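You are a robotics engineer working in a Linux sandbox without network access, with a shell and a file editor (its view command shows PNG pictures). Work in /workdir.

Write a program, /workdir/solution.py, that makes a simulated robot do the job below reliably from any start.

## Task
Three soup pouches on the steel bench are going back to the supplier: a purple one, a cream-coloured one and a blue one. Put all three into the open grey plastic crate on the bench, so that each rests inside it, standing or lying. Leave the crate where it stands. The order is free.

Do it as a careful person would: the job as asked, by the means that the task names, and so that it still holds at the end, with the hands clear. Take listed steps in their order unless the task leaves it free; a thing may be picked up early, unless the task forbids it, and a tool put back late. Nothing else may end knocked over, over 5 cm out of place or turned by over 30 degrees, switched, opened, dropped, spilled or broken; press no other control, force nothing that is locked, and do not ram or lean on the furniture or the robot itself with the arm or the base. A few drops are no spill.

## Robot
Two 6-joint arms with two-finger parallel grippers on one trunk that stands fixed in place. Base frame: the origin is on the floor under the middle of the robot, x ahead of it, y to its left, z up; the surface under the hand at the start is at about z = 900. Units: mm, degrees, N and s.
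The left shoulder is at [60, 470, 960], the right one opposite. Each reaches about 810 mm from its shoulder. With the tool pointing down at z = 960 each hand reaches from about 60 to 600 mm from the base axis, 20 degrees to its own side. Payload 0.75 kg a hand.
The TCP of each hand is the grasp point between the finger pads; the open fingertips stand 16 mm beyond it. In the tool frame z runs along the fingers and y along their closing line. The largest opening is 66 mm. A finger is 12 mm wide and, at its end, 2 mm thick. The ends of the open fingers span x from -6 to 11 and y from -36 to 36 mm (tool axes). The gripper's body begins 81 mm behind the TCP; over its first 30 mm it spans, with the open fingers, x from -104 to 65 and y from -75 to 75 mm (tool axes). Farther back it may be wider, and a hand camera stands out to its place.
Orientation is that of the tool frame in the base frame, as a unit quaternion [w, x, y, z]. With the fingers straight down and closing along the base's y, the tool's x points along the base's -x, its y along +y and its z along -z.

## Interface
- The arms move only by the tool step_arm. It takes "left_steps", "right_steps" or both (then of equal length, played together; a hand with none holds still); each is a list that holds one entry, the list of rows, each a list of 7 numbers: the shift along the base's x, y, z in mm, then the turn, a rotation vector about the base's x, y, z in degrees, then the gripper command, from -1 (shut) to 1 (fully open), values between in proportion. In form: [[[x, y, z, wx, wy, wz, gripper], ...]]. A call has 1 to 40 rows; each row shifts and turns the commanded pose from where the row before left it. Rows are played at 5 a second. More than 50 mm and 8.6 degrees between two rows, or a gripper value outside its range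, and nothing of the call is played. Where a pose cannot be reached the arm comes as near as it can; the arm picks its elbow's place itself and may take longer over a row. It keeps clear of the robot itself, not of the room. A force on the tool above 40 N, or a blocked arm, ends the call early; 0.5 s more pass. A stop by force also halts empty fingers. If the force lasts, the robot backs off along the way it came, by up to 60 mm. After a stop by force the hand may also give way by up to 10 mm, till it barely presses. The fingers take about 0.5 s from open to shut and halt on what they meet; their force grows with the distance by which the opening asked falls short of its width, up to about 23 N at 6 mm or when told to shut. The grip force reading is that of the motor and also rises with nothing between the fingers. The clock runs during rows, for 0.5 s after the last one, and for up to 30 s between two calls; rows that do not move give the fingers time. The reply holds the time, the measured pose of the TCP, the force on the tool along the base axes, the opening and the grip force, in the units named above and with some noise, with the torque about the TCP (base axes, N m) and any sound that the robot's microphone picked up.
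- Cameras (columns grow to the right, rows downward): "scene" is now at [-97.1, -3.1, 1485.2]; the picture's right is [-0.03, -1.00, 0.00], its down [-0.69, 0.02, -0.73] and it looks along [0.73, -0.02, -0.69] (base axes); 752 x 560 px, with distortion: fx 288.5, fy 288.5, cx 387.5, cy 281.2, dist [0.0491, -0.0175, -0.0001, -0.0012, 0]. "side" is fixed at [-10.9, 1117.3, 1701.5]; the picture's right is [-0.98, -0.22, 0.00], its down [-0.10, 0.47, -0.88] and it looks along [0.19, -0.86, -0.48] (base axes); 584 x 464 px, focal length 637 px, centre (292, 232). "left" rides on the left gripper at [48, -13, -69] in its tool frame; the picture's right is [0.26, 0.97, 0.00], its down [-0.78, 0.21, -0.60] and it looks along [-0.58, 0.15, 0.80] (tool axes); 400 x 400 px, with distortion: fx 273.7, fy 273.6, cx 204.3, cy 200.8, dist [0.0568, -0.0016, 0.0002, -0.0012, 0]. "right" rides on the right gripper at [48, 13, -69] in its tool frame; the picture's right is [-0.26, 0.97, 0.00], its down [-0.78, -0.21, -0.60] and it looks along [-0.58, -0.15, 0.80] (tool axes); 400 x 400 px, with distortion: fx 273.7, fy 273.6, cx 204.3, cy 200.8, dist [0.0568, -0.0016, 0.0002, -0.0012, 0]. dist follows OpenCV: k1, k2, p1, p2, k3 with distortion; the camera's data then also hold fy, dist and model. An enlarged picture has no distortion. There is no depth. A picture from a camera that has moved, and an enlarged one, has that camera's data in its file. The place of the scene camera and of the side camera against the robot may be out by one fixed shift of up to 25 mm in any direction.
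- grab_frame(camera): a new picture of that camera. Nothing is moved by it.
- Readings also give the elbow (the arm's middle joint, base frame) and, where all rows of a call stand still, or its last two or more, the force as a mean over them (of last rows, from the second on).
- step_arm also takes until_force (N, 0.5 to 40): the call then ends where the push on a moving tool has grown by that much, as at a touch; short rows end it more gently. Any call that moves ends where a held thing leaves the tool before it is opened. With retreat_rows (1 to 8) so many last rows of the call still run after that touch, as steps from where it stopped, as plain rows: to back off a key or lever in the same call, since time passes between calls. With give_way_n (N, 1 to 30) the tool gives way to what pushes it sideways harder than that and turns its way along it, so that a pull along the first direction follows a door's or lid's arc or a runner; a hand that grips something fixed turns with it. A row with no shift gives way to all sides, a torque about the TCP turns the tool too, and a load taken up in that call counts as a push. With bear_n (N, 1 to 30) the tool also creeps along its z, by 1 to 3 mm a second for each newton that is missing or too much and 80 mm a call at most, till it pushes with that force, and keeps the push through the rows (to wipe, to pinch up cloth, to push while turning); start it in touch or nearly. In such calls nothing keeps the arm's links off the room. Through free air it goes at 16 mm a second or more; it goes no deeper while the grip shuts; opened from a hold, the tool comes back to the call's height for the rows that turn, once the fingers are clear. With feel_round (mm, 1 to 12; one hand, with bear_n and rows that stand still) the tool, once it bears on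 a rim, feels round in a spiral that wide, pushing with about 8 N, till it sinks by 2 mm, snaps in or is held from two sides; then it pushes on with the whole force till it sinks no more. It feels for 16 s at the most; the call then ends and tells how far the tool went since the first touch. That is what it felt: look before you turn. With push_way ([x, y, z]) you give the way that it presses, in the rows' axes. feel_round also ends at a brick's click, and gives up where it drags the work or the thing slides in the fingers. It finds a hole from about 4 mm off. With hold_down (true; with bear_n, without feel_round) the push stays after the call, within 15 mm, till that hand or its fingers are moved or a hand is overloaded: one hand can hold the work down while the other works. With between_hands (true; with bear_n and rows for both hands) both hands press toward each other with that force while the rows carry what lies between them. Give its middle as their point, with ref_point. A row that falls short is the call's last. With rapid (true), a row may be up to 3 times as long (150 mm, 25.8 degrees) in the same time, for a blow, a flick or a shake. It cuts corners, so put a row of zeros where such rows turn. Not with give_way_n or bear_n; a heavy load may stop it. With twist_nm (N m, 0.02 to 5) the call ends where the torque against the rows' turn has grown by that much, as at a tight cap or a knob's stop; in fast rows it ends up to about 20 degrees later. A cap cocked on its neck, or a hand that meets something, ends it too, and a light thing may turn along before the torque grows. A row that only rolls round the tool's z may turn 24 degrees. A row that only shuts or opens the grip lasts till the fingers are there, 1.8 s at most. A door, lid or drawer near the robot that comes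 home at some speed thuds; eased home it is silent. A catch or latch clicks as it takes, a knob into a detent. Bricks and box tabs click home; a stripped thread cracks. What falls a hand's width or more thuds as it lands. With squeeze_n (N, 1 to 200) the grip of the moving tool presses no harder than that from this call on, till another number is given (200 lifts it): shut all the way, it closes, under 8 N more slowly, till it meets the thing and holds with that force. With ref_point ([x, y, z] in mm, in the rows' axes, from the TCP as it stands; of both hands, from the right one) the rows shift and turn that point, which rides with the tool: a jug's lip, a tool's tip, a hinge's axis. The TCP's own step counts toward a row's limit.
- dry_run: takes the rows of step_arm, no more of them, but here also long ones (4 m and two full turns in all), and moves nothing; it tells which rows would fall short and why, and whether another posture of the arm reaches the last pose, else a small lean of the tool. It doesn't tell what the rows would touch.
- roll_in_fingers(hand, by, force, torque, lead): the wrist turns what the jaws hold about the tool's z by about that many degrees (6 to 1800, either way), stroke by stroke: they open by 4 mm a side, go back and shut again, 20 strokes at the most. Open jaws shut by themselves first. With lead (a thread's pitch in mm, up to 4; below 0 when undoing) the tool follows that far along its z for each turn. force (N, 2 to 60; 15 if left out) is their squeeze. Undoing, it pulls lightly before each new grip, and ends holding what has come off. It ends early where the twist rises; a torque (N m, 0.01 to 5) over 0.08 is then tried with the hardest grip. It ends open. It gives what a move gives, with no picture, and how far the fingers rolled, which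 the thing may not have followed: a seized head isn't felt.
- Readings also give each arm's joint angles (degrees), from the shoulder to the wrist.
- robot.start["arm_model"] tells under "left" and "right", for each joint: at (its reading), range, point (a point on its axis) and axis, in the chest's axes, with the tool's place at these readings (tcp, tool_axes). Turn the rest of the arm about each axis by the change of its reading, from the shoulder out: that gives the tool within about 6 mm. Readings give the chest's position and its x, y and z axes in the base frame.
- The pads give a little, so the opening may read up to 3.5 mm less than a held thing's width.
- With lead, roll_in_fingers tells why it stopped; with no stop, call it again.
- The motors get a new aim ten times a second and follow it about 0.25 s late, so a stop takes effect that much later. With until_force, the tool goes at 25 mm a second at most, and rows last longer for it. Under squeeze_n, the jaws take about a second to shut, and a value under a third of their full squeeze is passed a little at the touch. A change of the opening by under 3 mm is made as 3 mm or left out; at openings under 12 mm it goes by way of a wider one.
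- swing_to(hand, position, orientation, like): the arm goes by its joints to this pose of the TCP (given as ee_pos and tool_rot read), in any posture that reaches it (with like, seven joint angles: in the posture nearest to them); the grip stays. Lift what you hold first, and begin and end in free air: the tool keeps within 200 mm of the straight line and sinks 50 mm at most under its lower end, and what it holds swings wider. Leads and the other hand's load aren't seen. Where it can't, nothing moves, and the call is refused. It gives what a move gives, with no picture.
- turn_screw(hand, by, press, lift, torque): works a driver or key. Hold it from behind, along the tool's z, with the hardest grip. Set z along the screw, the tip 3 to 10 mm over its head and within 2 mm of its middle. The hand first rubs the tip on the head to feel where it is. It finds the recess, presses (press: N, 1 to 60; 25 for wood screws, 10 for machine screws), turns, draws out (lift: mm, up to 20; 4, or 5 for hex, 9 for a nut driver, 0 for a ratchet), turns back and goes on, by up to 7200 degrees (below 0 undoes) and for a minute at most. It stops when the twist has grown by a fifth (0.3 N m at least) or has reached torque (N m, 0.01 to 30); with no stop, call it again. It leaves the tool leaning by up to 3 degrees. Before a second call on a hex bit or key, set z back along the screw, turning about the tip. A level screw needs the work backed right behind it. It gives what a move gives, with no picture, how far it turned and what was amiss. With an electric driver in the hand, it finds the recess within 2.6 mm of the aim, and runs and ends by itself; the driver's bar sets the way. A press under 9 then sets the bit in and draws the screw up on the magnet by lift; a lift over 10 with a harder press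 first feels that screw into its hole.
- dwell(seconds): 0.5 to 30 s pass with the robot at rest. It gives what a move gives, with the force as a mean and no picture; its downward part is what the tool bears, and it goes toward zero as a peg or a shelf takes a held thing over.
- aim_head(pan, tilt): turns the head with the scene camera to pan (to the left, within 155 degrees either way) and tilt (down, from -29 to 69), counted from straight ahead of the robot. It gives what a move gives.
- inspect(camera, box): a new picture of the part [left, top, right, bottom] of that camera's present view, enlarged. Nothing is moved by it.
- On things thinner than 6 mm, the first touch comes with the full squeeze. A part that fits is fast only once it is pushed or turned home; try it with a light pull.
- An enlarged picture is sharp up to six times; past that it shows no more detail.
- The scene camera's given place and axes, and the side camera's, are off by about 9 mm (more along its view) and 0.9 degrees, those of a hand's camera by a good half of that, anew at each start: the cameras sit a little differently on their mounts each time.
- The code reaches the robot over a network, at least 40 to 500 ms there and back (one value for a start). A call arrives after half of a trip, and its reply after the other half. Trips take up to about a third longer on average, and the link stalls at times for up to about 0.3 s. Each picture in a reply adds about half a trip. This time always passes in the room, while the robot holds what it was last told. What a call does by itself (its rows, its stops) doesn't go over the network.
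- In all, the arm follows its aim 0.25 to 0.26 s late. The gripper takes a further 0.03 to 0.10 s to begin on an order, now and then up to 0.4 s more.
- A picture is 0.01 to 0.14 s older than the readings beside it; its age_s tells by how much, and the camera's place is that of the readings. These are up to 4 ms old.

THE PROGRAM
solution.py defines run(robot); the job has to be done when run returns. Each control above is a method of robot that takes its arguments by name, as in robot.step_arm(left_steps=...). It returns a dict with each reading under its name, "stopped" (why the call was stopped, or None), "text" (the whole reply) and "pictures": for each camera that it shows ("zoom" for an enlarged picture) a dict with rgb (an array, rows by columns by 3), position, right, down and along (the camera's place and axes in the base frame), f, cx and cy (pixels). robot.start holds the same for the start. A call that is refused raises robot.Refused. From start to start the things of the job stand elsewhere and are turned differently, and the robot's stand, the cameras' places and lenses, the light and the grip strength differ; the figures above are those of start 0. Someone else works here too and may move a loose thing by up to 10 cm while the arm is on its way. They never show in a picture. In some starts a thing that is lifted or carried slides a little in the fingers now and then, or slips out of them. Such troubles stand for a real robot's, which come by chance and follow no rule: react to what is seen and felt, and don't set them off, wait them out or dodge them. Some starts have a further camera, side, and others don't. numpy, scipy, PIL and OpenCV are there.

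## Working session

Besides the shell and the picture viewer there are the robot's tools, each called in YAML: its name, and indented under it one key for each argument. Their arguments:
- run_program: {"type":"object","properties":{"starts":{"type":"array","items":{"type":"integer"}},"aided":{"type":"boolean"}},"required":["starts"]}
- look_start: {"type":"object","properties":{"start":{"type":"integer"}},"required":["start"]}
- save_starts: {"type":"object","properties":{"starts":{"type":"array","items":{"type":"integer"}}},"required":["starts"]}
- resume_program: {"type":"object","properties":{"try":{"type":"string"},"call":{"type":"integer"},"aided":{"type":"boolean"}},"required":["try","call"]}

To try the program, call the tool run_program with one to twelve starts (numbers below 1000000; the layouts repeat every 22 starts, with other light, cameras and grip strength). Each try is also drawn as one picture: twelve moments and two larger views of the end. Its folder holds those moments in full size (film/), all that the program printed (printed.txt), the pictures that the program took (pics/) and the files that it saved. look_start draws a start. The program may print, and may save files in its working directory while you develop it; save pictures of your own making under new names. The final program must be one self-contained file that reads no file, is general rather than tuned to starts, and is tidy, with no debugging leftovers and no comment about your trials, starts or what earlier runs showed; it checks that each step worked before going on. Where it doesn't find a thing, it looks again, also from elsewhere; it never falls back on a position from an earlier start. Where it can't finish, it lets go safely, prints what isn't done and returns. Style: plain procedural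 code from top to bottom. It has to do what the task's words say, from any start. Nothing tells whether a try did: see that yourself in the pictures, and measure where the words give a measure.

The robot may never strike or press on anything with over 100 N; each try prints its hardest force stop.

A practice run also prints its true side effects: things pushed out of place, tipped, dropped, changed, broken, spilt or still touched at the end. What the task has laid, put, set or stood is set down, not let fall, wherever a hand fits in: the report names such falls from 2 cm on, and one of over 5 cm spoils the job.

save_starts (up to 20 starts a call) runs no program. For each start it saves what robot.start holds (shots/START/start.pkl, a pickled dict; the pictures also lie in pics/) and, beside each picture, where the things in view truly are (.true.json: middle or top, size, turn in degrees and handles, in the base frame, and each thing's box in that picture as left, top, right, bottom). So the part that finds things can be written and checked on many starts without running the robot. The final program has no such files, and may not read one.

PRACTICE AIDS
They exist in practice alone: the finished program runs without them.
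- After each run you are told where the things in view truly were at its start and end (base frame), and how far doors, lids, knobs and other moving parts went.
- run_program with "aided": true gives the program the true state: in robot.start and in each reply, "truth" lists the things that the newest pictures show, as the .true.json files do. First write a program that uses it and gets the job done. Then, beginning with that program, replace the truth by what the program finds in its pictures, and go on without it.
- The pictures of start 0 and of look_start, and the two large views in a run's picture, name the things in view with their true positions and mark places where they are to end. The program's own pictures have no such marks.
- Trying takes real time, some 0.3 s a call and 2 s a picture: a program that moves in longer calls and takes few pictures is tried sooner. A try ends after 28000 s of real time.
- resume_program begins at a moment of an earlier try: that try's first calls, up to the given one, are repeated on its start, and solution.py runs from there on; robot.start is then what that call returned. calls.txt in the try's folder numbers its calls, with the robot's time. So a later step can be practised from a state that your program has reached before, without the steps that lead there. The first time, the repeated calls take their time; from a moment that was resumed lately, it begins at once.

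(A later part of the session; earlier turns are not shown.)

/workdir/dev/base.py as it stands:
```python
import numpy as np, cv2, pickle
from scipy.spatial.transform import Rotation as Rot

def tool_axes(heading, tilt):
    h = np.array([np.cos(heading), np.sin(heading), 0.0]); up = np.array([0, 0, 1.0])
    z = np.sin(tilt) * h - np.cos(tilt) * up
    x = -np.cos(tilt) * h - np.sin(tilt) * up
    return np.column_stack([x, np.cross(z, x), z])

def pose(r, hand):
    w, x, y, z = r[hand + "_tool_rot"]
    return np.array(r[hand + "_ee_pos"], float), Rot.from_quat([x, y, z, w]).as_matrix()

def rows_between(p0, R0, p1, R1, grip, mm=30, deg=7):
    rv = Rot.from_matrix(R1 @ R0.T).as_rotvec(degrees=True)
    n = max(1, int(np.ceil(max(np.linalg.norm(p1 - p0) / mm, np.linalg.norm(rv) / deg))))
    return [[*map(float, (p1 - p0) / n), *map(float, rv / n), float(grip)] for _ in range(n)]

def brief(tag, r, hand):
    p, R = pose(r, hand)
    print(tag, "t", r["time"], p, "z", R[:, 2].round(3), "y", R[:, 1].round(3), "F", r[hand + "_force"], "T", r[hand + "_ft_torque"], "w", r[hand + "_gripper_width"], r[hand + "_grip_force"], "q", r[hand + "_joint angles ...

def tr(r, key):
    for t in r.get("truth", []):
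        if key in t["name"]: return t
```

run_program:
  starts: [0]
  aided: true

```text
start 0: the program ran to its end; ended at 40 s after 33 calls; force stops 0; side effects: spinach soup pouch was let fall 3 cm into its place; picture: runs/003_start0/film.png
truly, at the start (base frame, mm): pepper bisque pouch middle [242.0, 235.0, 1000.0], turned -95.0 degrees; returns crate middle [380.0, -81.0, 985.0], turned -7.0 degrees; spinach soup pouch middle [366.0, -429.0, 1000.0], turned -14.0 degrees; broccoli soup pouch middle [317.0, 420.0, 993.0], turned -174.0 degrees; sponge middle [528.0, -490.0, 916.0]; thermometer key middle [530.0, 420.0, 919.0], slid to -0.0 (shut 0.0, open 2.0); probe thermometer middle [530.0, 330.0, 909.0], turned -90.0 degrees; tub lid middle [545.0, 570.0, 904.0], turned -90.0 degrees; print key middle [649.0, 465.0, 954.0], slid to -0.0 (shut 0.0, open 2.0); soup kettle heat dial middle [618.0, -320.0, 952.0], turned to 140.0 degrees (shut 210.0, open 0.0); printer switch middle [620.0, 380.0, 918.0], turned to -24.0 degrees (shut -24.0, open 24.0); feed key middle [649.0, 395.0, 954.0], slid to -0.0 (shut 0.0, open 2.0); tub lid middle [545.0, 710.0, 904.0], turned -90.0 degrees
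truly, at the end (base frame, mm): pepper bisque pouch middle [242.0, 235.0, 1000.0], turned -95.0 degrees; returns crate middle [380.0, -81.0, 985.0], turned -7.0 degrees; spinach soup pouch middle [369.0, -432.0, 1000.0], turned 6.0 degrees; broccoli soup pouch middle [317.0, 420.0, 993.0], turned -174.0 degrees; sponge middle [528.0, -490.0, 916.0]; thermometer key middle [530.0, 420.0, 919.0], slid to -0.0 (shut 0.0, open 2.0); probe thermometer middle [530.0, 330.0, 909.0], turned -90.0 degrees; soup kettle heat dial middle [618.0, -320.0, 952.0], turned to 140.0 degrees (shut 210.0, open 0.0); tub lid middle [545.0, 570.0, 904.0], turned -90.0 degrees; print key middle [649.0, 465.0, 954.0], slid to -0.0 (shut 0.0, open 2.0); printer switch middle [620.0, 380.0, 918.0], turned to -24.0 degrees (shut -24.0, open 24.0); feed key middle [649.0, 395.0, 954.0], slid to -0.0 (shut 0.0, open 2.0); tub lid middle [545.0, 710.0, 904.0], turned -90.0 degrees; soup kettle lid middle [793.0, -320.0, 1225.0], turned -90.0 degrees
truly, parts that move: thermometer key slides from 0 (shut) to 2 (open) mm: -0 at the start, -0 to -0 on the way, -0 at the end; print key slides from 0 (shut) to 2 (open) mm: -0 at the start, -0 to -0 on the way, -0 at the end; soup kettle heat dial turns from 210 (shut) to 0 (open) degrees: 140 at the start, 140 to 140 on the way, 140 at the end; printer switch turns from -24 (shut) to 24 (open) degrees: -24 at the start, -24 to -24 on the way, -24 at the end; feed key slides from 0 (shut) to 2 (open) mm: -0 at the start, -0 to -0 on the way, -0 at the end
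[ 0.247  0.969 -0.005] F [-3.4, -1.6, -4.5] T [-0.04, -0.2, 0.05] w 0.0 18.0 q [24.7, -24.0, 0.0, 82.0, -26.6, 85.1, 32.1] None []
      [373.0, -430.0, 1000.0] -4.0 0 [900.0, 1100.0]
cmd [ 366. -429. 1120.] [ 0.686 -0.171 -0.707]
   t 28.8 [ 368.2 -428.8 1111.5] z [ 0.67  -0.177 -0.721] y [ 0.241  0.97  -0.014] F [8.6, 6.9, 7.7] T [-0.01, 0.36, -0.17] w 0.0 17.6 q [23.8, -32.2, 0.0, 120.3, -30.4, 58.8, 45.6] None []
      [373.0, -430.0, 1000.0] -4.0 0 [900.0, 1100.0]
cmd [ 366. -429. 1110.] [ 0.686 -0.171 -0.707]
   t 30.4 [ 367.2 -428.1 1103.7] z [ 0.674 -0.177 -0.717] y [ 0.244  0.97  -0.01 ] F [8.8, 5.7, 8.5] T [-0.03, 0.35, -0.2] w 0.0 18.2 q [24.1, -32.4, 0.0, 122.1, -31.3, 57.5, 47.2] None []
      [372.0, -432.0, 1000.0] -4.0 1 [900.0, 1101.0]
cmd [ 366. -429. 1102.] [ 0.686 -0.171 -0.707]
   t 31.7 [ 366.9 -428.1 1096. ] z [ 0.674 -0.177 -0.717] y [ 0.244  0.97  -0.01 ] F [8.5, 5.8, 7.8] T [-0.05, 0.36, -0.18] w 0.0 18.3 q [24.3, -32.5, 0.0, 123.6, -31.9, 56.3, 48.3] None []
      [372.0, -433.0, 1001.0] -3.0 2 [900.0, 1101.0]
cmd [ 366. -429. 1094.] [ 0.686 -0.171 -0.707]
   t 33.1 [ 366.7 -428.1 1087.9] z [ 0.674 -0.177 -0.717] y [ 0.244  0.97  -0.01 ] F [8.0, 3.4, 7.4] T [-0.06, 0.34, -0.2] w 0.0 17.9 q [24.3, -32.5, 0.0, 125.1, -32.4, 55.0, 49.3] None []
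      [369.0, -434.0, 1000.0] 6.0 1 [900.0, 1101.0]
cmd [ 366. -429. 1086.] [ 0.686 -0.171 -0.707]
   t 34.4 [ 366.3 -428.1 1080.8] z [ 0.676 -0.178 -0.715] y [ 0.246  0.969 -0.009] F [7.5, 2.8, 7.3] T [-0.07, 0.32, -0.18] w 0.0 18.0 q [24.3, -32.5, 0.0, 126.6, -33.1, 53.8, 50.4] None []
      [369.0, -435.0, 1001.0] 6.0 1 [900.0, 1101.0]
cmd [ 366. -429. 1078.] [ 0.686 -0.171 -0.707]
   t 35.8 [ 366.7 -427.8 1075.8] z [ 0.679 -0.178 -0.712] y [ 0.247  0.969 -0.006] F [4.5, 2.6, 7.8] T [-0.06, 0.3, -0.17] w 0.0 18.2 q [24.4, -32.5, 0.0, 127.7, -33.8, 52.6, 51.5] None []
      [369.0, -435.0, 1001.0] 6.0 2 [900.0, 1102.0]
cmd [ 366. -429. 1078.] [ 0.686 -0.171 -0.707]
   t 38.0 [ 366.7 -427.5 1075.9] z [ 0.68  -0.176 -0.712] y [ 0.243  0.97  -0.008] F [-1.4, -2.2, -2.1] T [0.14, -0.21, 0.18] w 32.9 0.1 q [24.5, -32.5, 0.0, 127.7, -33.8, 52.7, 51.4] None []
      [370.0, -444.0, 1002.0] 6.0 7 [900.0, 1105.0]
cmd [ 366. -429. 1190.] [ 0.686 -0.171 -0.707]
   t 39.8 [ 366.  -428.7 1183.6] z [ 0.679 -0.178 -0.712] y [ 0.244  0.97  -0.009] F [-8.5, -2.9, -12.0] T [0.02, -0.36, 0.1] w 32.9 0.1 q [24.4, -30.9, 0.0, 105.8, -28.1, 70.1, 39.5] None []
      [369.0, -432.0, 1000.0] 6.0 0 [900.0, 1100.0]
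```

```bash
cd /workdir/runs/003_start0; ls . pics film; head -c 7000 printed.txt; cat calls.txt | head -20
```

```text
.:
calls.txt
film
film.png
pics
printed.txt
solution.py

film:
00_0s.png
01_3s.png
02_3s.png
03_8s.png
04_14s.png
05_14s.png
06_25s.png
07_25s.png
08_30s.png
09_36s.png
10_36s.png
11_40s.png

pics:
000_left.json
000_left.png
000_right.json
000_right.png
000_scene.json
000_scene.png
000_side.json
000_side.png
002_side.json
002_side.png
003_zoom.json
003_zoom.png
004_scene.json
004_scene.png
005_zoom.json
005_zoom.png
007_right.json
007_right.png
009_right.json
009_right.png
010_side.json
010_side.png
011_zoom.json
011_zoom.png
015_right.json
015_right.png
016_side.json
016_side.png
017_zoom.json
017_zoom.png
019_side.json
019_side.png
020_zoom.json
020_zoom.png
023_side.json
023_side.png
024_zoom.json
024_zoom.png
025_right.json
025_right.png
<class 'list'> [{'name': 'pepper bisque pouch', 'centre': [242.0, 235.0, 1000.0], 'size': [160.0, 57.0, 200.0], 'yaw': -95.0, 'tilt': 0, 'foot_top_z': [900.0, 1100.0]}, {'name': 'returns crate', 'centre': [380.0, -81.0, 985.0], 'size': [400.0, 300.0, 170.0], 'yaw': -7.0, 'tilt': 0, 'foot_top_z': [900.0, 1070.0], '
{'name': 'spinach soup pouch', 'centre': [366.0, -429.0, 1000.0], 'size': [160.0, 57.0, 200.0], 'yaw': -14.0, 'tilt': 0, 'foot_top_z': [900.0, 1100.0]}
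cmd [ 366. -429. 1190.] [ 0.686 -0.171 -0.707]
   t 2.4 [ 369.4 -428.1 1186. ] z [ 0.675 -0.178 -0.716] y [ 0.241  0.97  -0.014] F [10.8, 3.5, 9.3] T [0.02, 0.43, -0.14] w 66.0 0.1 q [23.9, -29.9, 0.0, 104.6, -27.5, 70.5, 38.5] None []
      [366.0, -429.0, 1000.0] -14.0 0 [900.0, 1100.0]
time: 2.4
left_ee_pos: [300.0, 470.2, 1157.8]
left_tool_rot: [-0.004, -0.003, 1.0, 0.0]
left_force: [-0.1, 0.0, -2.1]
left_mean force: [-0.8, -0.04, -1.21]
left_ft_torque: [-0.02, -0.27, -0.03]
left_gripper_width: 66.0
left_grip_force: 0.1
left_joint angles: [-0.1, -19.2, 0.0, 90.8, 0.0, 109.0, 0.2]
left_elbow: [17.8, 469.9, 1262.9]
right_ee_pos: [369.4, -428.1, 1186.0]
right_tool_rot: [0.373, 0.11, 0.92, -0.052]
right_force: [10.8, 3.5, 9.3]
right_mean force: [10.16, 3.56, 10.03]
right_ft_torque: [0.02, 0.43, -0.14]
right_gripper_width: 66.0
right_grip_force: 0.1
right_joint angles: [23.9, -29.9, 0.0, 104.6, -27.5, 70.5, 38.5]
right_elbow: [-29.8, -510.1, 1249.9]
right joints allow a turn about the tool's z of: [130.0, -210.0]
chest position: [0.0, 0.1, 960.0]
chest axes: [[1.0, 0.0, 0.0], [0.0, 1.0, 0.0], [0.0, 0.0, 1.0]]
head pan, tilt: [-1.6, 43.5]
{'position': array([ -10.9, 1117.3, 1701.5]), 'right': array([-0.9764, -0.2159,  0.    ]), 'down': array([-0.103 ,  0.4657, -0.8789]), 'along': array([ 0.1897, -0.8582, -0.477 ]), 'f': 1643.1, 'cx': 328.1, 'cy': 513.0, 'age_s': 0.113, 'rgb': (464, 584, 3)}
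{'position': array([ -97.1,   -3.1, 1485.2]), 'right': array([-0.0278, -0.9996,  0.    ]), 'down': array([-0.6878,  0.0192, -0.7256]), 'along': array([ 0.7253, -0.0202, -0.6881]), 'f': 909.8, 'cx': -254.1, 'cy': 398.5, 'age_s': 0.103, 'rgb': (561, 752, 3)}
cmd [ 366. -429. 1130.] [ 0.686 -0.171 -0.707]
   t 4.1 [ 368.7 -428.2 1126.2] z [ 0.674 -0.18  -0.716] y [ 0.242  0.97  -0.015] F [10.7, 4.6, 7.4] T [0.0, 0.36, -0.15] w 66.0 0.0 q [24.0, -32.0, 0.0, 117.5, -29.9, 61.0, 44.3] None []
      [366.0, -429.0, 1000.0] -14.0 0 [900.0, 1100.0]
cmd [ 366. -429. 1085.] [ 0.686 -0.171 -0.707]
   t 6.1 [ 366.5 -428.1 1082.2] z [ 0.676 -0.178 -0.715] y [ 0.241  0.97  -0.013] F [9.3, 4.7, 6.3] T [-0.05, 0.38, -0.21] w 66.0 0.1 q [24.2, -32.6, 0.0, 126.3, -32.9, 53.9, 49.8] None []
      [366.0, -429.0, 1000.0] -14.0 0 [900.0, 1100.0]
{'position': array([ -10.9, 1117.3, 1701.5]), 'right': array([-0.9764, -0.2159,  0.    ]), 'down': array([-0.103 ,  0.4657, -0.8789]), 'along': array([ 0.1897, -0.8582, -0.477 ]), 'f': 2112.6, 'cx': 335.1, 'cy': 523.7, 'age_s': 0.114, 'rgb': (464, 584, 3)}
cmd [ 366. -429. 1085.] [ 0.686 -0.171 -0.707]
   t 7.9 [ 365.9 -428.7 1081.5] z [ 0.676 -0.179 -0.715] y [ 0.248  0.969 -0.008] F [7.3, 4.1, 4.9] T [-0.06, 0.26, -0.19] w 9.9 22.6 q [24.2, -32.7, 0.0, 126.6, -33.1, 53.7, 50.4] None []
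      [366.0, -427.0, 1000.0] -14.0 1 [900.0, 1101.0]
cmd [ 366. -429. 1085.] [ 0.686 -0.171 -0.707]
   t 9.0 [ 365.8 -428.7 1081.5] z [ 0.678 -0.179 -0.713] y [ 0.246  0.969 -0.009] F [8.2, 3.1, 4.6] T [-0.01, 0.29, -0.2] w 9.9 23.2 q [24.2, -32.7, 0.0, 126.7, -33.1, 53.7, 50.4] None []
      [366.0, -427.0, 1000.0] -14.0 1 [900.0, 1101.0]
{'position': array([ -10.9, 1117.3, 1701.5]), 'right': array([-0.9764, -0.2159,  0.    ]), 'down': array([-0.103 ,  0.4657, -0.8789]), 'along': array([ 0.1897, -0.8582, -0.477 ]), 'f': 2112.6, 'cx': 335.1, 'cy': 523.7, 'age_s': 0.093, 'rgb': (464, 584, 3)}
cmd [ 366. -429. 1130.] [ 0.686 -0.171 -0.707]
   t 11.6 [ 365.1 -429.  1123.4] z [ 0.674 -0.181 -0.716] y [ 0.246  0.969 -0.014] F [-1.9, -3.5, -4.4] T [0.17, -0.25, 0.18] w 0.0 18.1 q [24.4, -32.8, 0.0, 118.6, -30.5, 61.0, 45.3] stopped in row 7 (right hand): the held thing left the tool; the commanded pose is now the measured one []
      [373.0, -430.0, 1000.0] -4.0 0 [900.0, 1100.0]
{'position': array([ -10.9, 1117.3, 1701.5]), 'right': array([-0.9764, -0.2159,  0.    ]), 'down': array([-0.103 ,  0.4657, -0.8789]), 'along': array([ 0.1897, -0.8582, -0.477 ]), 'f': 2112.6, 'cx': 335.1, 'cy': 523.7, 'age_s': 0.088, 'rgb': (464, 584, 3)}
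cmd [ 366. -429. 1280.] [ 0.686 -0.171 -0.707]
   t 14.3 [ 365.6 -428.1 1274.2] z [ 0.682 -0.18  -0.709] y [ 0.248  0.969 -0.007] F [-8.0, -4.4, -15.6] T [0.0, -0.36, 0.03] w 0.0 17.8 q [24.6, -24.2, 0.0, 82.4, -26.6, 84.9, 32.1] None []
      [373.0, -430.0, 1000.0] -4.0 0 [900.0, 1100.0]
{'position': array([ -10.9, 1117.3, 1701.5]), 'right': array([-0.9764, -0.2159,  0.    ]), 'down': array([-0.103 ,  0.4657, -0.8789]), 'along': array([ 0.1897, -0.8582, -0.477 ]), 'f': 1643.1, 'cx': 328.1, 'cy': 592.9, 'age_s': 0.103, 'rgb': (464, 584, 3)}
dwell t 25.1 [ 365.6 -427.5 1275.8] z [ 0.684 -0.178 -0.708] y [ 0.247  0.969 -0.005] F [-3.7, -2.3, -5.9] T [-0.05, -0.18, -0.01] w 0.0 17.9 q [24.7, -24.1, 0.0, 82.0, -26.6, 85.0, 32.1] None []
cmd [ 366. -429. 1280.] [ 0.686 -0.171 -0.707]
   t 26.2 [ 365.6 -427.5 1275.8] z [ 0.684 -0.178 -0.708] y [ 0.247  0.969 -0.005] F [-3.4, -1.6, -4.5] T [-0.04, -0.2, 0.05] w 0.0 18.0 q [24.7, -24.0, 0.0, 82.0, -26.6, 85.1, 32.1] None []
      [373.0, -430.0, 1000.0] -4.0 0 [900.0, 1100.0]
cmd [ 366. -429. 1120.] [ 0.686 -0.171 -0.707]
   t 28.8 [ 368.2 -428.8 1111.5] z [ 0.67  -0.177 -0.721] y [ 0.241  0.97  -0.014] F [8.6, 6.9, 7.7] T [-0.01, 0.36, -0.17] w 0.0 17.6 q [23.8, -32.2, 0.0, 120.3, -30.4, 58.8, 45.6] None []
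      [373.0, -430.0, 1000.0] -4.0 0 [900.0, 1100.0]
cmd [ 366. -429. 1110.] [ 0.686 -0.171 -0.707]
   t 30.4 [ 367.2 -428.1 1103.7] z [ 0.674 -0.177 -0.717] y [ 0.244  0.97  -0.01 ] F [8.8, 5.7, 8.5] T [-0.03, 0.35, -0.2] w 0.0 18.2 q [24.1, -32.4, 0.0, 122.1, -31.3, 57.5, 47.2] None []
      [372.0, -432.0, 1000.0] -4.0 1 [900.0, 1101.0]
cmd [ 366. -429. 1102.] [ 0.686 -0.171 -0.707]
   t 31.7 [ 366.9 -428.1 1096. ] z [ 0.674 -0.177 -0.717] y [ 0.244  0.97  -0.01 ] F [8.5, 5.8, 7.8] T [-0.05, 0.36, -0.18] w 0.0 18.3 q [24.3, -32.5, 0.0, 123.6, -31.9, 56.3, 48.3] None []
      [372.0, -433.0, 1001.0] -3.0 2 [900.0, 1101.0]
cmd [ 366. -429. 1094.] [ 0.686 -0.171 -0.707]
   t 33.1 [ 366.7 -428.1 1087.9] z [ 0.674 -0.177 -0.717] y [ 0.244  0.97  -0.01 ] F [8.0, 3.4, 7.4] T [-0.06, 0.34, -0.2] w 0.0 17.9 q [24.3, -32.5, 0.0, 125.1, -32.4, 55.0, 49.3] None []
      [369.0, -434.0, 1000.0] 6.0 1 [900.0, 1101.0]
cmd [ 366. -429. 1086.] [ 0.686 -0.171 -0.707]
   t 34.4 [ 366.3 -428.1 1080.8] z [ 0.676 -0.178 -0.715] y [ 0.246  0.969 -0.009] F [7.5, 2.8, 7.3] T [-0.07, 0.32, -0.18] w 0.0 18.0 q [24.3, -32.5, 0.0, 126.6, -33.1, 53.8, 50.4] None []
      [369.0, -435.0, 1001.0] 6.0 1 [900.0, 1101.0]
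cmd [ 366. -429. 1078.] [ 0.686 -0.171 -0.707]
   t 35.8 [ 3661 2.4 s step_arm
2 2.4 s grab_frame
3 2.5 s inspect
4 2.6 s grab_frame
5 2.7 s inspect
6 4.1 s step_arm
7 4.1 s grab_frame
8 6.1 s step_arm
9 6.1 s grab_frame
10 6.2 s grab_frame
11 6.3 s inspect
12 7.9 s step_arm
13 9.0 s step_arm
14 9.1 s grab_frame
15 9.1 s grab_frame
16 9.2 s inspect
17 11.6 s step_arm
18 11.6 s grab_frame
19 11.7 s inspect
20 14.3 s step_arm
```

View /workdir/runs/003_start0/film.png

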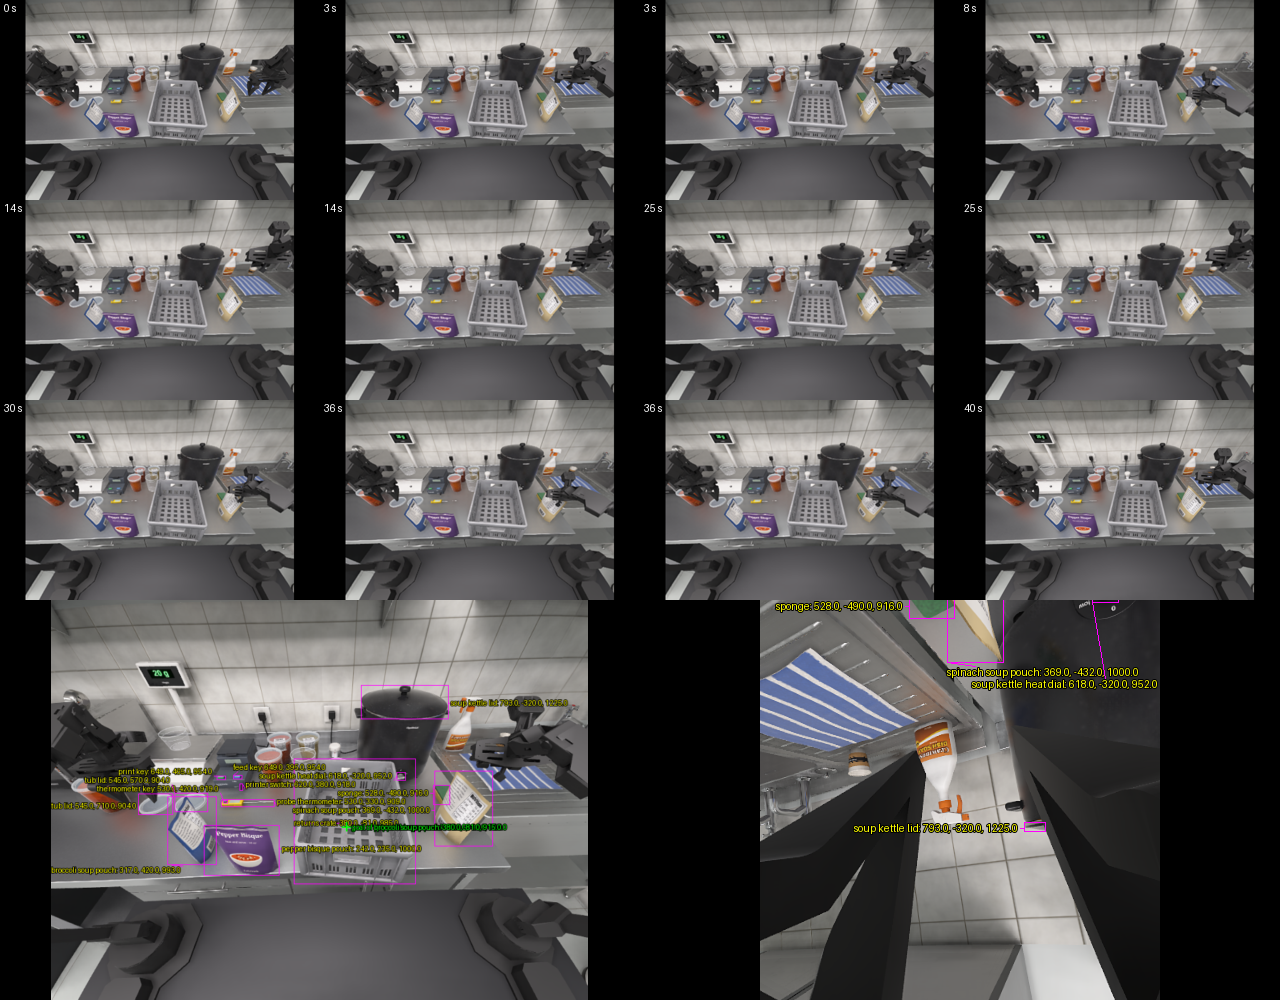

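```bash
cd /workdir; cat > dev/mont.py <<'EOF'
import sys,cv2,numpy as np
out,cols,w=sys.argv[1],int(sys.argv[2]),int(sys.argv[3])
ims=[]
for f in sys.argv[4:]:
    im=cv2.imread(f); h=int(w*0.8)
    s=min(w/im.shape[1],h/im.shape[0]); im=cv2.resize(im,None,fx=s,fy=s,interpolation=cv2.INTER_AREA if s<1 else cv2.INTER_CUBIC)
    c=np.zeros((h,w,3),np.uint8); c[:im.shape[0],:im.shape[1]]=im[:h,:w]
    cv2.putText(c,'/'.join(f.split('/')[-3::2]),(4,14),0,0.45,(0,255,255),1); ims.append(c)
while len(ims)%cols: ims.append(np.zeros_like(ims[0]))
cv2.imwrite(out,np.vstack([np.hstack(ims[i:i+cols]) for i in range(0,len(ims),cols)]))
EOF
P=runs/003_start0/pics; python3 dev/mont.py dev/a.png 3 500 $P/003_zoom.png $P/005_zoom.png $P/007_right.png $P/009_right.png $P/011_zoom.png $P/015_right.png $P/017_zoom.png $P/020_zoom.png $P/024_zoom.png
```

```text
(no output)
```

View /workdir/dev/a.png

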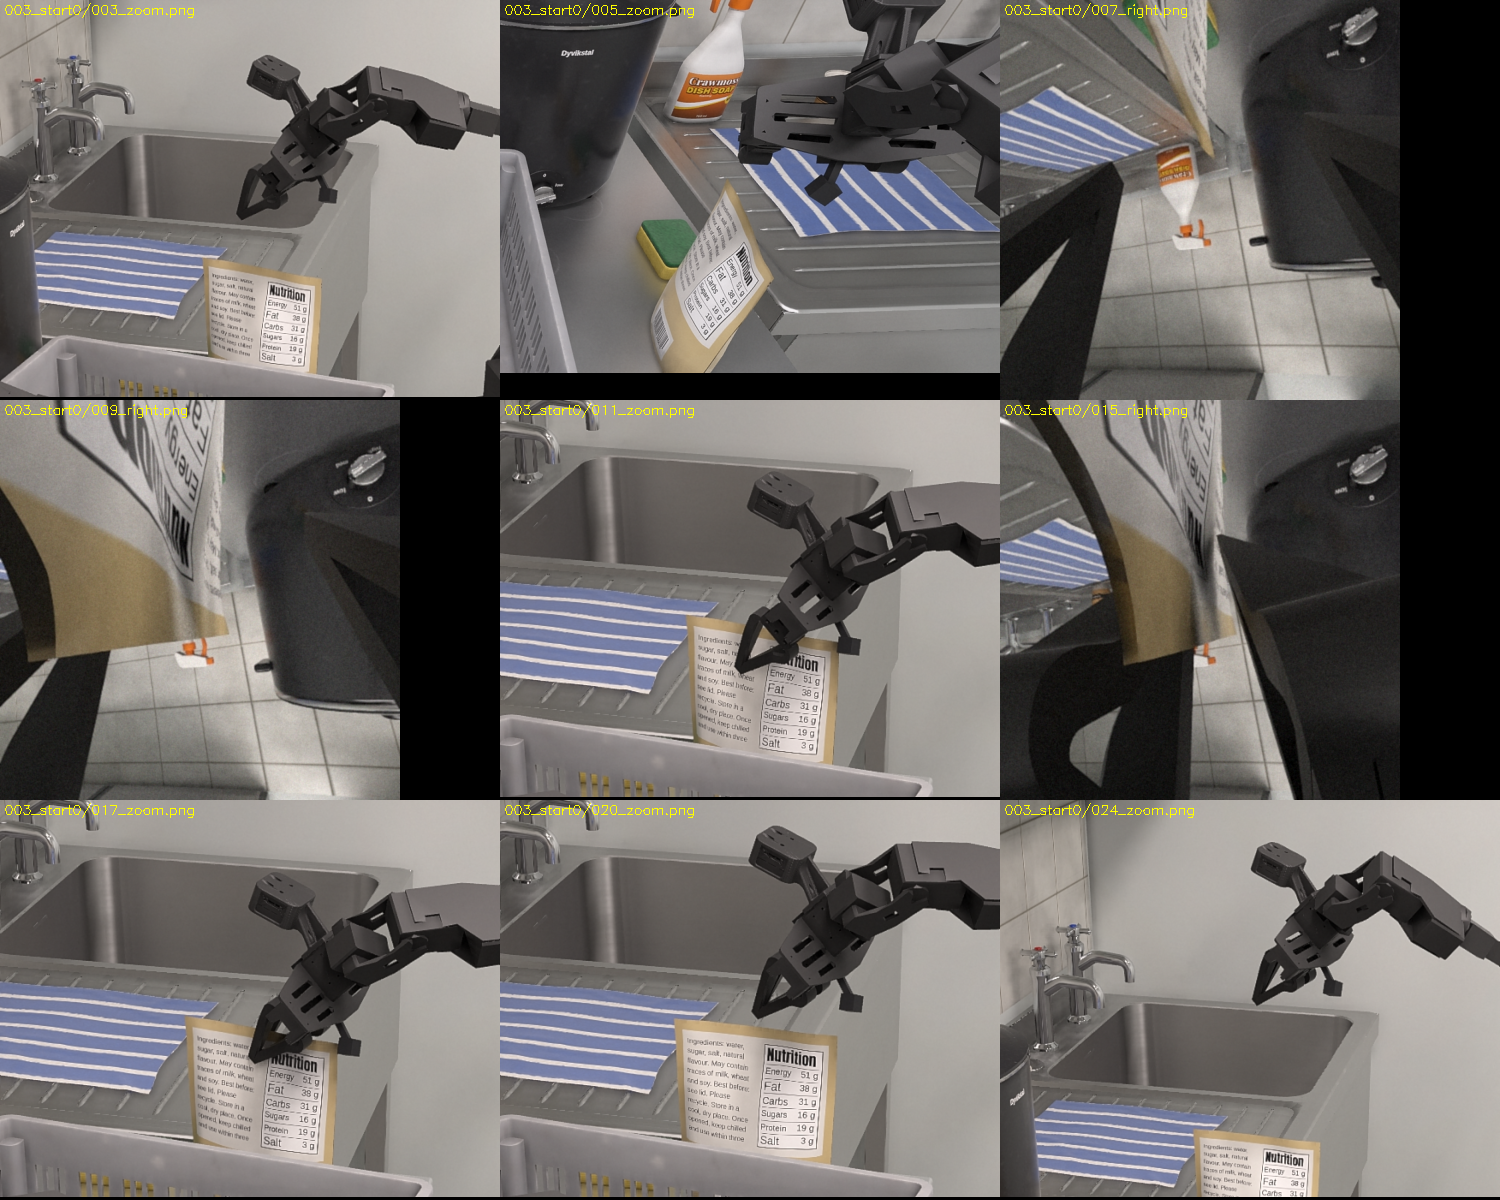

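```bash
cd /workdir; cat dev/base.py > solution.py; cat >> solution.py <<'EOF'

def run(robot):
    s = robot.start
    hand = "right"
    cmd = list(pose(s, hand))
    last = [s]
    def go(p, R, g, still=2, **kw):
        rows = rows_between(cmd[0], cmd[1], np.array(p, float), R, g, **kw) + [[0]*6+[g]]*still
        r = robot.step_arm(**{hand + "_steps": [rows]})
        cmd[:] = [np.array(p, float), R]
        if r["stopped"]: cmd[:] = pose(r, hand); print("   STOP", r["stopped"][:60])
        last[0] = r
        return r
    def show(tag):
        r = last[0]; tt = tr(r, "spinach")
        print("   ", tag, r["time"], r[hand + "_ee_pos"], "w", r[hand + "_gripper_width"], r[hand + "_grip_force"], "Fz", r.get(hand + "_mean force", [0,0,0])[2], "|", tt["centre"], tt.get("yaw"), tt.get("tilt"), tt.get("foot_top_z"))
    for tilt, depth in [(0, 5), (0, 20), (0, 40), (0, 60), (30, 5), (30, 20), (45, 5), (45,15)]:
        t = tr(last[0], "spinach")
        if t["tilt"] > 10: break
        yaw = np.radians((t["yaw"] + 90) % 180 - 90); top = np.array([*t["centre"][:2], 1100.0])
        R = tool_axes(yaw, np.radians(tilt))
        print("tilt", tilt, "depth", depth)
        go(top + [0, 0, 60], R, 1)
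        go(top + [0, 0, -depth + 4], R, 1, mm=15); show("down")
        go(cmd[0], R, -1, still=4); show("shut")
        go(top + [0, 0, -depth + 24], R, -1, mm=5); show("up20")
        if last[0][hand + "_gripper_width"] > 1:
            go(cmd[0], R, -1, still=15); show("wait")
            go(top + [0, 0, -depth + 54], R, -1, mm=8); show("up50")
            go(cmd[0], R, -1, still=15); show("wait")
        if last[0][hand + "_gripper_width"] > 1:
            go(top + [0, 0, -depth + 6], R, -1, mm=8); show("back")
        go(cmd[0], R, 1, still=3); show("open")
        go(top + [0, 0, 60], R, 1)
EOF
```

```text
(no output)
```

run_program:
  starts: [0,10]
  aided: true

```text
start 0: the program ran to its end; ended at 182 s after 80 calls; force stops 0; side effects: none; picture: runs/004_start0/film.png
truly, at the start (base frame, mm): pepper bisque pouch middle [242.0, 235.0, 1000.0], turned -95.0 degrees; returns crate middle [380.0, -81.0, 985.0], turned -7.0 degrees; spinach soup pouch middle [366.0, -429.0, 1000.0], turned -14.0 degrees; broccoli soup pouch middle [317.0, 420.0, 993.0], turned -174.0 degrees; sponge middle [528.0, -490.0, 916.0]; thermometer key middle [530.0, 420.0, 919.0], slid to -0.0 (shut 0.0, open 2.0); probe thermometer middle [530.0, 330.0, 909.0], turned -90.0 degrees; tub lid middle [545.0, 570.0, 904.0], turned -90.0 degrees; print key middle [649.0, 465.0, 954.0], slid to -0.0 (shut 0.0, open 2.0); soup kettle heat dial middle [618.0, -320.0, 952.0], turned to 140.0 degrees (shut 210.0, open 0.0); printer switch middle [620.0, 380.0, 918.0], turned to -24.0 degrees (shut -24.0, open 24.0); feed key middle [649.0, 395.0, 954.0], slid to -0.0 (shut 0.0, open 2.0); tub lid middle [545.0, 710.0, 904.0], turned -90.0 degrees
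truly, at the end (base frame, mm): pepper bisque pouch middle [242.0, 235.0, 1000.0], turned -95.0 degrees; returns crate middle [380.0, -81.0, 985.0], turned -7.0 degrees; spinach soup pouch middle [358.0, -419.0, 1000.0], turned -11.0 degrees; broccoli soup pouch middle [317.0, 420.0, 993.0], turned -174.0 degrees; sponge middle [528.0, -490.0, 916.0]; thermometer key middle [530.0, 420.0, 919.0], slid to -0.0 (shut 0.0, open 2.0); soup kettle heat dial middle [618.0, -320.0, 952.0], turned to 140.0 degrees (shut 210.0, open 0.0); probe thermometer middle [530.0, 330.0, 909.0], turned -90.0 degrees; tub lid middle [545.0, 570.0, 904.0], turned -90.0 degrees; print key middle [649.0, 465.0, 954.0], slid to -0.0 (shut 0.0, open 2.0); printer switch middle [620.0, 380.0, 918.0], turned to -24.0 degrees (shut -24.0, open 24.0); feed key middle [649.0, 395.0, 954.0], slid to -0.0 (shut 0.0, open 2.0); tub lid middle [545.0, 710.0, 904.0], turned -90.0 degrees; soup kettle lid middle [793.0, -320.0, 1225.0], turned -90.0 degrees
truly, parts that move: thermometer key slides from 0 (shut) to 2 (open) mm: -0 at the start, -0 to -0 on the way, -0 at the end; print key slides from 0 (shut) to 2 (open) mm: -0 at the start, -0 to -0 on the way, -0 at the end; soup kettle heat dial turns from 210 (shut) to 0 (open) degrees: 140 at the start, 140 to 140 on the way, 140 at the end; printer switch turns from -24 (shut) to 24 (open) degrees: -24 at the start, -24 to -24 on the way, -24 at the end; feed key slides from 0 (shut) to 2 (open) mm: -0 at the start, -0 to -0 on the way, -0 at the end
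23.0 Fz 5.95 | [363.0, -425.0, 1000.0] -11.0 1 [900.0, 1100.0]
    up20 121.5 [361.7, -428.0, 1092.9] w 10.6 23.5 Fz -14.65 | [360.0, -427.0, 1014.0] -11.0 1 [914.0, 1115.0]
    wait 125.2 [362.0, -427.6, 1094.2] w 10.6 23.4 Fz -12.39 | [360.0, -426.0, 1016.0] -11.0 0 [915.0, 1116.0]
    up50 127.0 [361.2, -428.1, 1127.8] w 10.6 23.4 Fz -15.79 | [360.0, -426.0, 1049.0] -11.0 1 [948.0, 1150.0]
    wait 130.7 [361.6, -427.5, 1128.7] w 10.6 22.6 Fz -13.96 | [361.0, -426.0, 1050.0] -11.0 1 [949.0, 1151.0]
    back 132.9 [363.1, -426.0, 1079.8] w 10.6 23.0 Fz 3.04 | [361.0, -424.0, 1001.0] -11.0 0 [901.0, 1101.0]
    open 135.5 [363.2, -426.6, 1079.6] w 65.5 0.1 Fz -0.55 | [361.0, -424.0, 1000.0] -11.0 0 [900.0, 1100.0]
tilt 45 depth 5
    down 140.6 [362.4, -422.8, 1096.5] w 65.5 0.1 Fz 7.51 | [361.0, -424.0, 1000.0] -11.0 0 [900.0, 1100.0]
    shut 142.5 [362.3, -423.6, 1096.0] w 5.5 23.1 Fz 5.5 | [361.0, -422.0, 1000.0] -11.0 1 [900.0, 1101.0]
    up20 144.3 [360.2, -423.5, 1108.5] w 5.5 23.0 Fz -14.68 | [359.0, -422.0, 1013.0] -10.0 1 [912.0, 1113.0]
    wait 148.0 [360.3, -423.2, 1109.9] w 5.5 22.8 Fz -12.52 | [360.0, -422.0, 1014.0] -11.0 1 [914.0, 1114.0]
    up50 149.8 [358.1, -424.4, 1140.0] w 5.5 22.5 Fz -14.97 | [358.0, -423.0, 1044.0] -11.0 1 [944.0, 1145.0]
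    wait 153.5 [358.2, -424.1, 1141.3] w 5.5 22.8 Fz -13.16 | [358.0, -423.0, 1046.0] -11.0 1 [945.0, 1146.0]
    back 155.7 [360.8, -422.6, 1096.0] w 5.5 23.1 Fz 4.12 | [360.0, -421.0, 1000.0] -10.0 0 [900.0, 1100.0]
    open 158.3 [360.4, -423.0, 1096.0] w 65.8 0.0 Fz -4.5 | [360.0, -421.0, 1000.0] -10.0 0 [900.0, 1100.0]
tilt 45 depth 15
    down 162.8 [360.0, -420.5, 1086.4] w 65.8 0.0 Fz 7.0 | [360.0, -421.0, 1000.0] -10.0 0 [900.0, 1100.0]
    shut 164.8 [359.7, -421.2, 1085.6] w 8.5 23.0 Fz 5.61 | [360.0, -419.0, 1000.0] -11.0 1 [900.0, 1101.0]
    up20 166.6 [358.0, -421.7, 1099.2] w 8.5 22.8 Fz -14.31 | [358.0, -420.0, 1014.0] -11.0 1 [913.0, 1114.0]
    wait 170.3 [357.9, -420.6, 1100.3] w 8.5 22.8 Fz -12.61 | [358.0, -419.0, 1015.0] -11.0 1 [914.0, 1115.0]
    up50 172.1 [356.8, -421.4, 1132.6] w 8.5 22.9 Fz -15.6 | [358.0, -420.0, 1047.0] -11.0 1 [946.0, 1148.0]
    wait 175.8 [357.2, -420.9, 1133.6] w 8.5 23.5 Fz -13.37 | [359.0, -419.0, 1048.0] -11.0 1 [947.0, 1149.0]
    back 178.0 [358.7, -419.9, 1087.4] w 8.5 23.2 Fz 3.18 | [359.0, -418.0, 1002.0] -11.0 0 [901.0, 1102.0]
    open 180.6 [357.9, -419.7, 1086.8] w 65.5 0.1 Fz -1.98 | [358.0, -419.0, 1000.0] -11.0 0 [900.0, 1100.0]

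start 10: the program ran to its end; ended at 177 s after 80 calls; force stops 0; side effects: none; picture: runs/004_start10/film.png
truly, at the start (base frame, mm): pepper bisque pouch middle [396.0, 223.0, 1000.0], turned 8.0 degrees; returns crate middle [412.0, -52.0, 985.0], turned 90.0 degrees; spinach soup pouch middle [329.0, -410.0, 1000.0], turned -8.0 degrees; broccoli soup pouch middle [430.0, 389.0, 993.0], turned 128.0 degrees; thermometer key middle [580.0, 470.0, 919.0], slid to -0.0 (shut 0.0, open 2.0); sponge middle [578.0, -440.0, 916.0]; probe thermometer middle [580.0, 380.0, 909.0], turned -90.0 degrees; tub lid middle [595.0, 620.0, 904.0], turned -90.0 degrees; printer switch middle [670.0, 430.0, 918.0], turned to -24.0 degrees (shut -24.0, open 24.0); feed key middle [699.0, 445.0, 954.0], slid to -0.0 (shut 0.0, open 2.0)
truly, at the end (base frame, mm): pepper bisque pouch middle [396.0, 223.0, 1000.0], turned 8.0 degrees; returns crate middle [412.0, -52.0, 985.0], turned 90.0 degrees; spinach soup pouch middle [322.0, -417.0, 1000.0], turned -13.0 degrees; broccoli soup pouch middle [430.0, 389.0, 993.0], turned 128.0 degrees; sponge middle [578.0, -440.0, 916.0]; thermometer key middle [580.0, 470.0, 919.0], slid to -0.0 (shut 0.0, open 2.0); probe thermometer middle [580.0, 380.0, 909.0], turned -90.0 degrees; tub lid middle [595.0, 620.0, 904.0], turned -90.0 degrees; soup kettle heat dial middle [668.0, -270.0, 952.0], turned to 140.0 degrees (shut 210.0, open 0.0); printer switch middle [670.0, 430.0, 918.0], turned to -24.0 degrees (shut -24.0, open 24.0); feed key middle [699.0, 445.0, 954.0], slid to -0.0 (shut 0.0, open 2.0)
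truly, parts that move: thermometer key slides from 0 (shut) to 2 (open) mm: -0 at the start, -0 to -0 on the way, -0 at the end; printer switch turns from -24 (shut) to 24 (open) degrees: -24 at the start, -24 to -24 on the way, -24 at the end; feed key slides from 0 (shut) to 2 (open) mm: -0 at the start, -0 to -0 on the way, -0 at the end; soup kettle heat dial turns from 210 (shut) to 0 (open) degrees: 140 at the start, 140 to 140 on the way, 140 at the end
9 33.5 Fz 4.29 | [325.0, -420.0, 1000.0] -15.0 0 [900.0, 1100.0]
    up20 117.2 [322.9, -420.1, 1096.5] w 9.9 32.5 Fz -14.17 | [323.0, -422.0, 1016.0] -15.0 0 [916.0, 1116.0]
    wait 120.9 [323.2, -419.7, 1097.6] w 9.9 33.9 Fz -12.52 | [324.0, -422.0, 1017.0] -15.0 0 [917.0, 1117.0]
    up50 122.7 [322.3, -419.6, 1128.9] w 9.9 33.4 Fz -15.35 | [323.0, -421.0, 1048.0] -15.0 0 [948.0, 1149.0]
    wait 126.4 [322.6, -419.7, 1129.6] w 9.9 32.8 Fz -13.47 | [323.0, -421.0, 1049.0] -15.0 0 [949.0, 1150.0]
    back 128.6 [324.7, -418.0, 1081.0] w 9.9 33.2 Fz 4.45 | [324.0, -420.0, 1000.0] -14.0 0 [900.0, 1101.0]
    open 130.3 [324.8, -418.5, 1082.9] w 66.0 0.0 Fz 5.32 | [324.0, -420.0, 1000.0] -14.0 0 [900.0, 1100.0]
tilt 45 depth 5
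    down 135.4 [324.0, -418.8, 1096.3] w 66.0 0.0 Fz 7.19 | [324.0, -420.0, 1000.0] -14.0 0 [900.0, 1100.0]
    shut 137.4 [324.3, -419.3, 1096.2] w 5.1 32.5 Fz 4.93 | [324.0, -420.0, 1000.0] -14.0 0 [900.0, 1100.0]
    up20 139.1 [322.0, -419.8, 1112.9] w 5.1 33.2 Fz -14.21 | [321.0, -420.0, 1016.0] -14.0 0 [916.0, 1117.0]
    wait 142.9 [322.3, -419.5, 1113.7] w 5.1 33.1 Fz -12.31 | [322.0, -420.0, 1018.0] -14.0 0 [917.0, 1118.0]
    up50 144.8 [321.3, -420.1, 1143.7] w 5.1 33.4 Fz -15.04 | [321.0, -421.0, 1047.0] -14.0 0 [947.0, 1148.0]
    wait 148.6 [321.3, -419.8, 1144.9] w 5.1 32.5 Fz -13.32 | [321.0, -420.0, 1048.0] -14.0 1 [948.0, 1149.0]
    back 150.7 [323.3, -417.6, 1096.2] w 5.1 33.2 Fz 5.69 | [323.0, -418.0, 1000.0] -14.0 0 [900.0, 1100.0]
    open 153.3 [323.3, -417.6, 1096.3] w 66.0 0.0 Fz -2.76 | [322.0, -418.0, 1000.0] -14.0 0 [900.0, 1100.0]
tilt 45 depth 15
    down 157.8 [321.0, -416.5, 1086.7] w 66.0 0.1 Fz 6.67 | [322.0, -418.0, 1000.0] -14.0 0 [900.0, 1100.0]
    shut 159.7 [320.9, -416.3, 1086.5] w 7.7 33.0 Fz 2.43 | [322.0, -418.0, 1000.0] -14.0 0 [900.0, 1100.0]
    up20 161.4 [319.4, -416.7, 1101.7] w 7.7 33.3 Fz -14.02 | [320.0, -418.0, 1015.0] -14.0 0 [914.0, 1115.0]
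    wait 165.2 [319.7, -416.7, 1102.9] w 7.7 32.8 Fz -12.17 | [321.0, -418.0, 1016.0] -14.0 0 [916.0, 1116.0]
    up50 167.0 [318.3, -416.8, 1134.1] w 7.7 33.1 Fz -14.86 | [320.0, -418.0, 1047.0] -13.0 0 [947.0, 1148.0]
    wait 170.7 [318.7, -416.8, 1135.3] w 7.7 33.2 Fz -13.14 | [320.0, -418.0, 1048.0] -14.0 1 [947.0, 1149.0]
    back 172.9 [320.8, -415.6, 1086.8] w 7.7 33.2 Fz 3.69 | [322.0, -417.0, 1000.0] -13.0 0 [900.0, 1100.0]
    open 175.4 [320.8, -415.7, 1086.8] w 66.0 0.1 Fz -2.77 | [322.0, -417.0, 1000.0] -13.0 0 [900.0, 1100.0]
```

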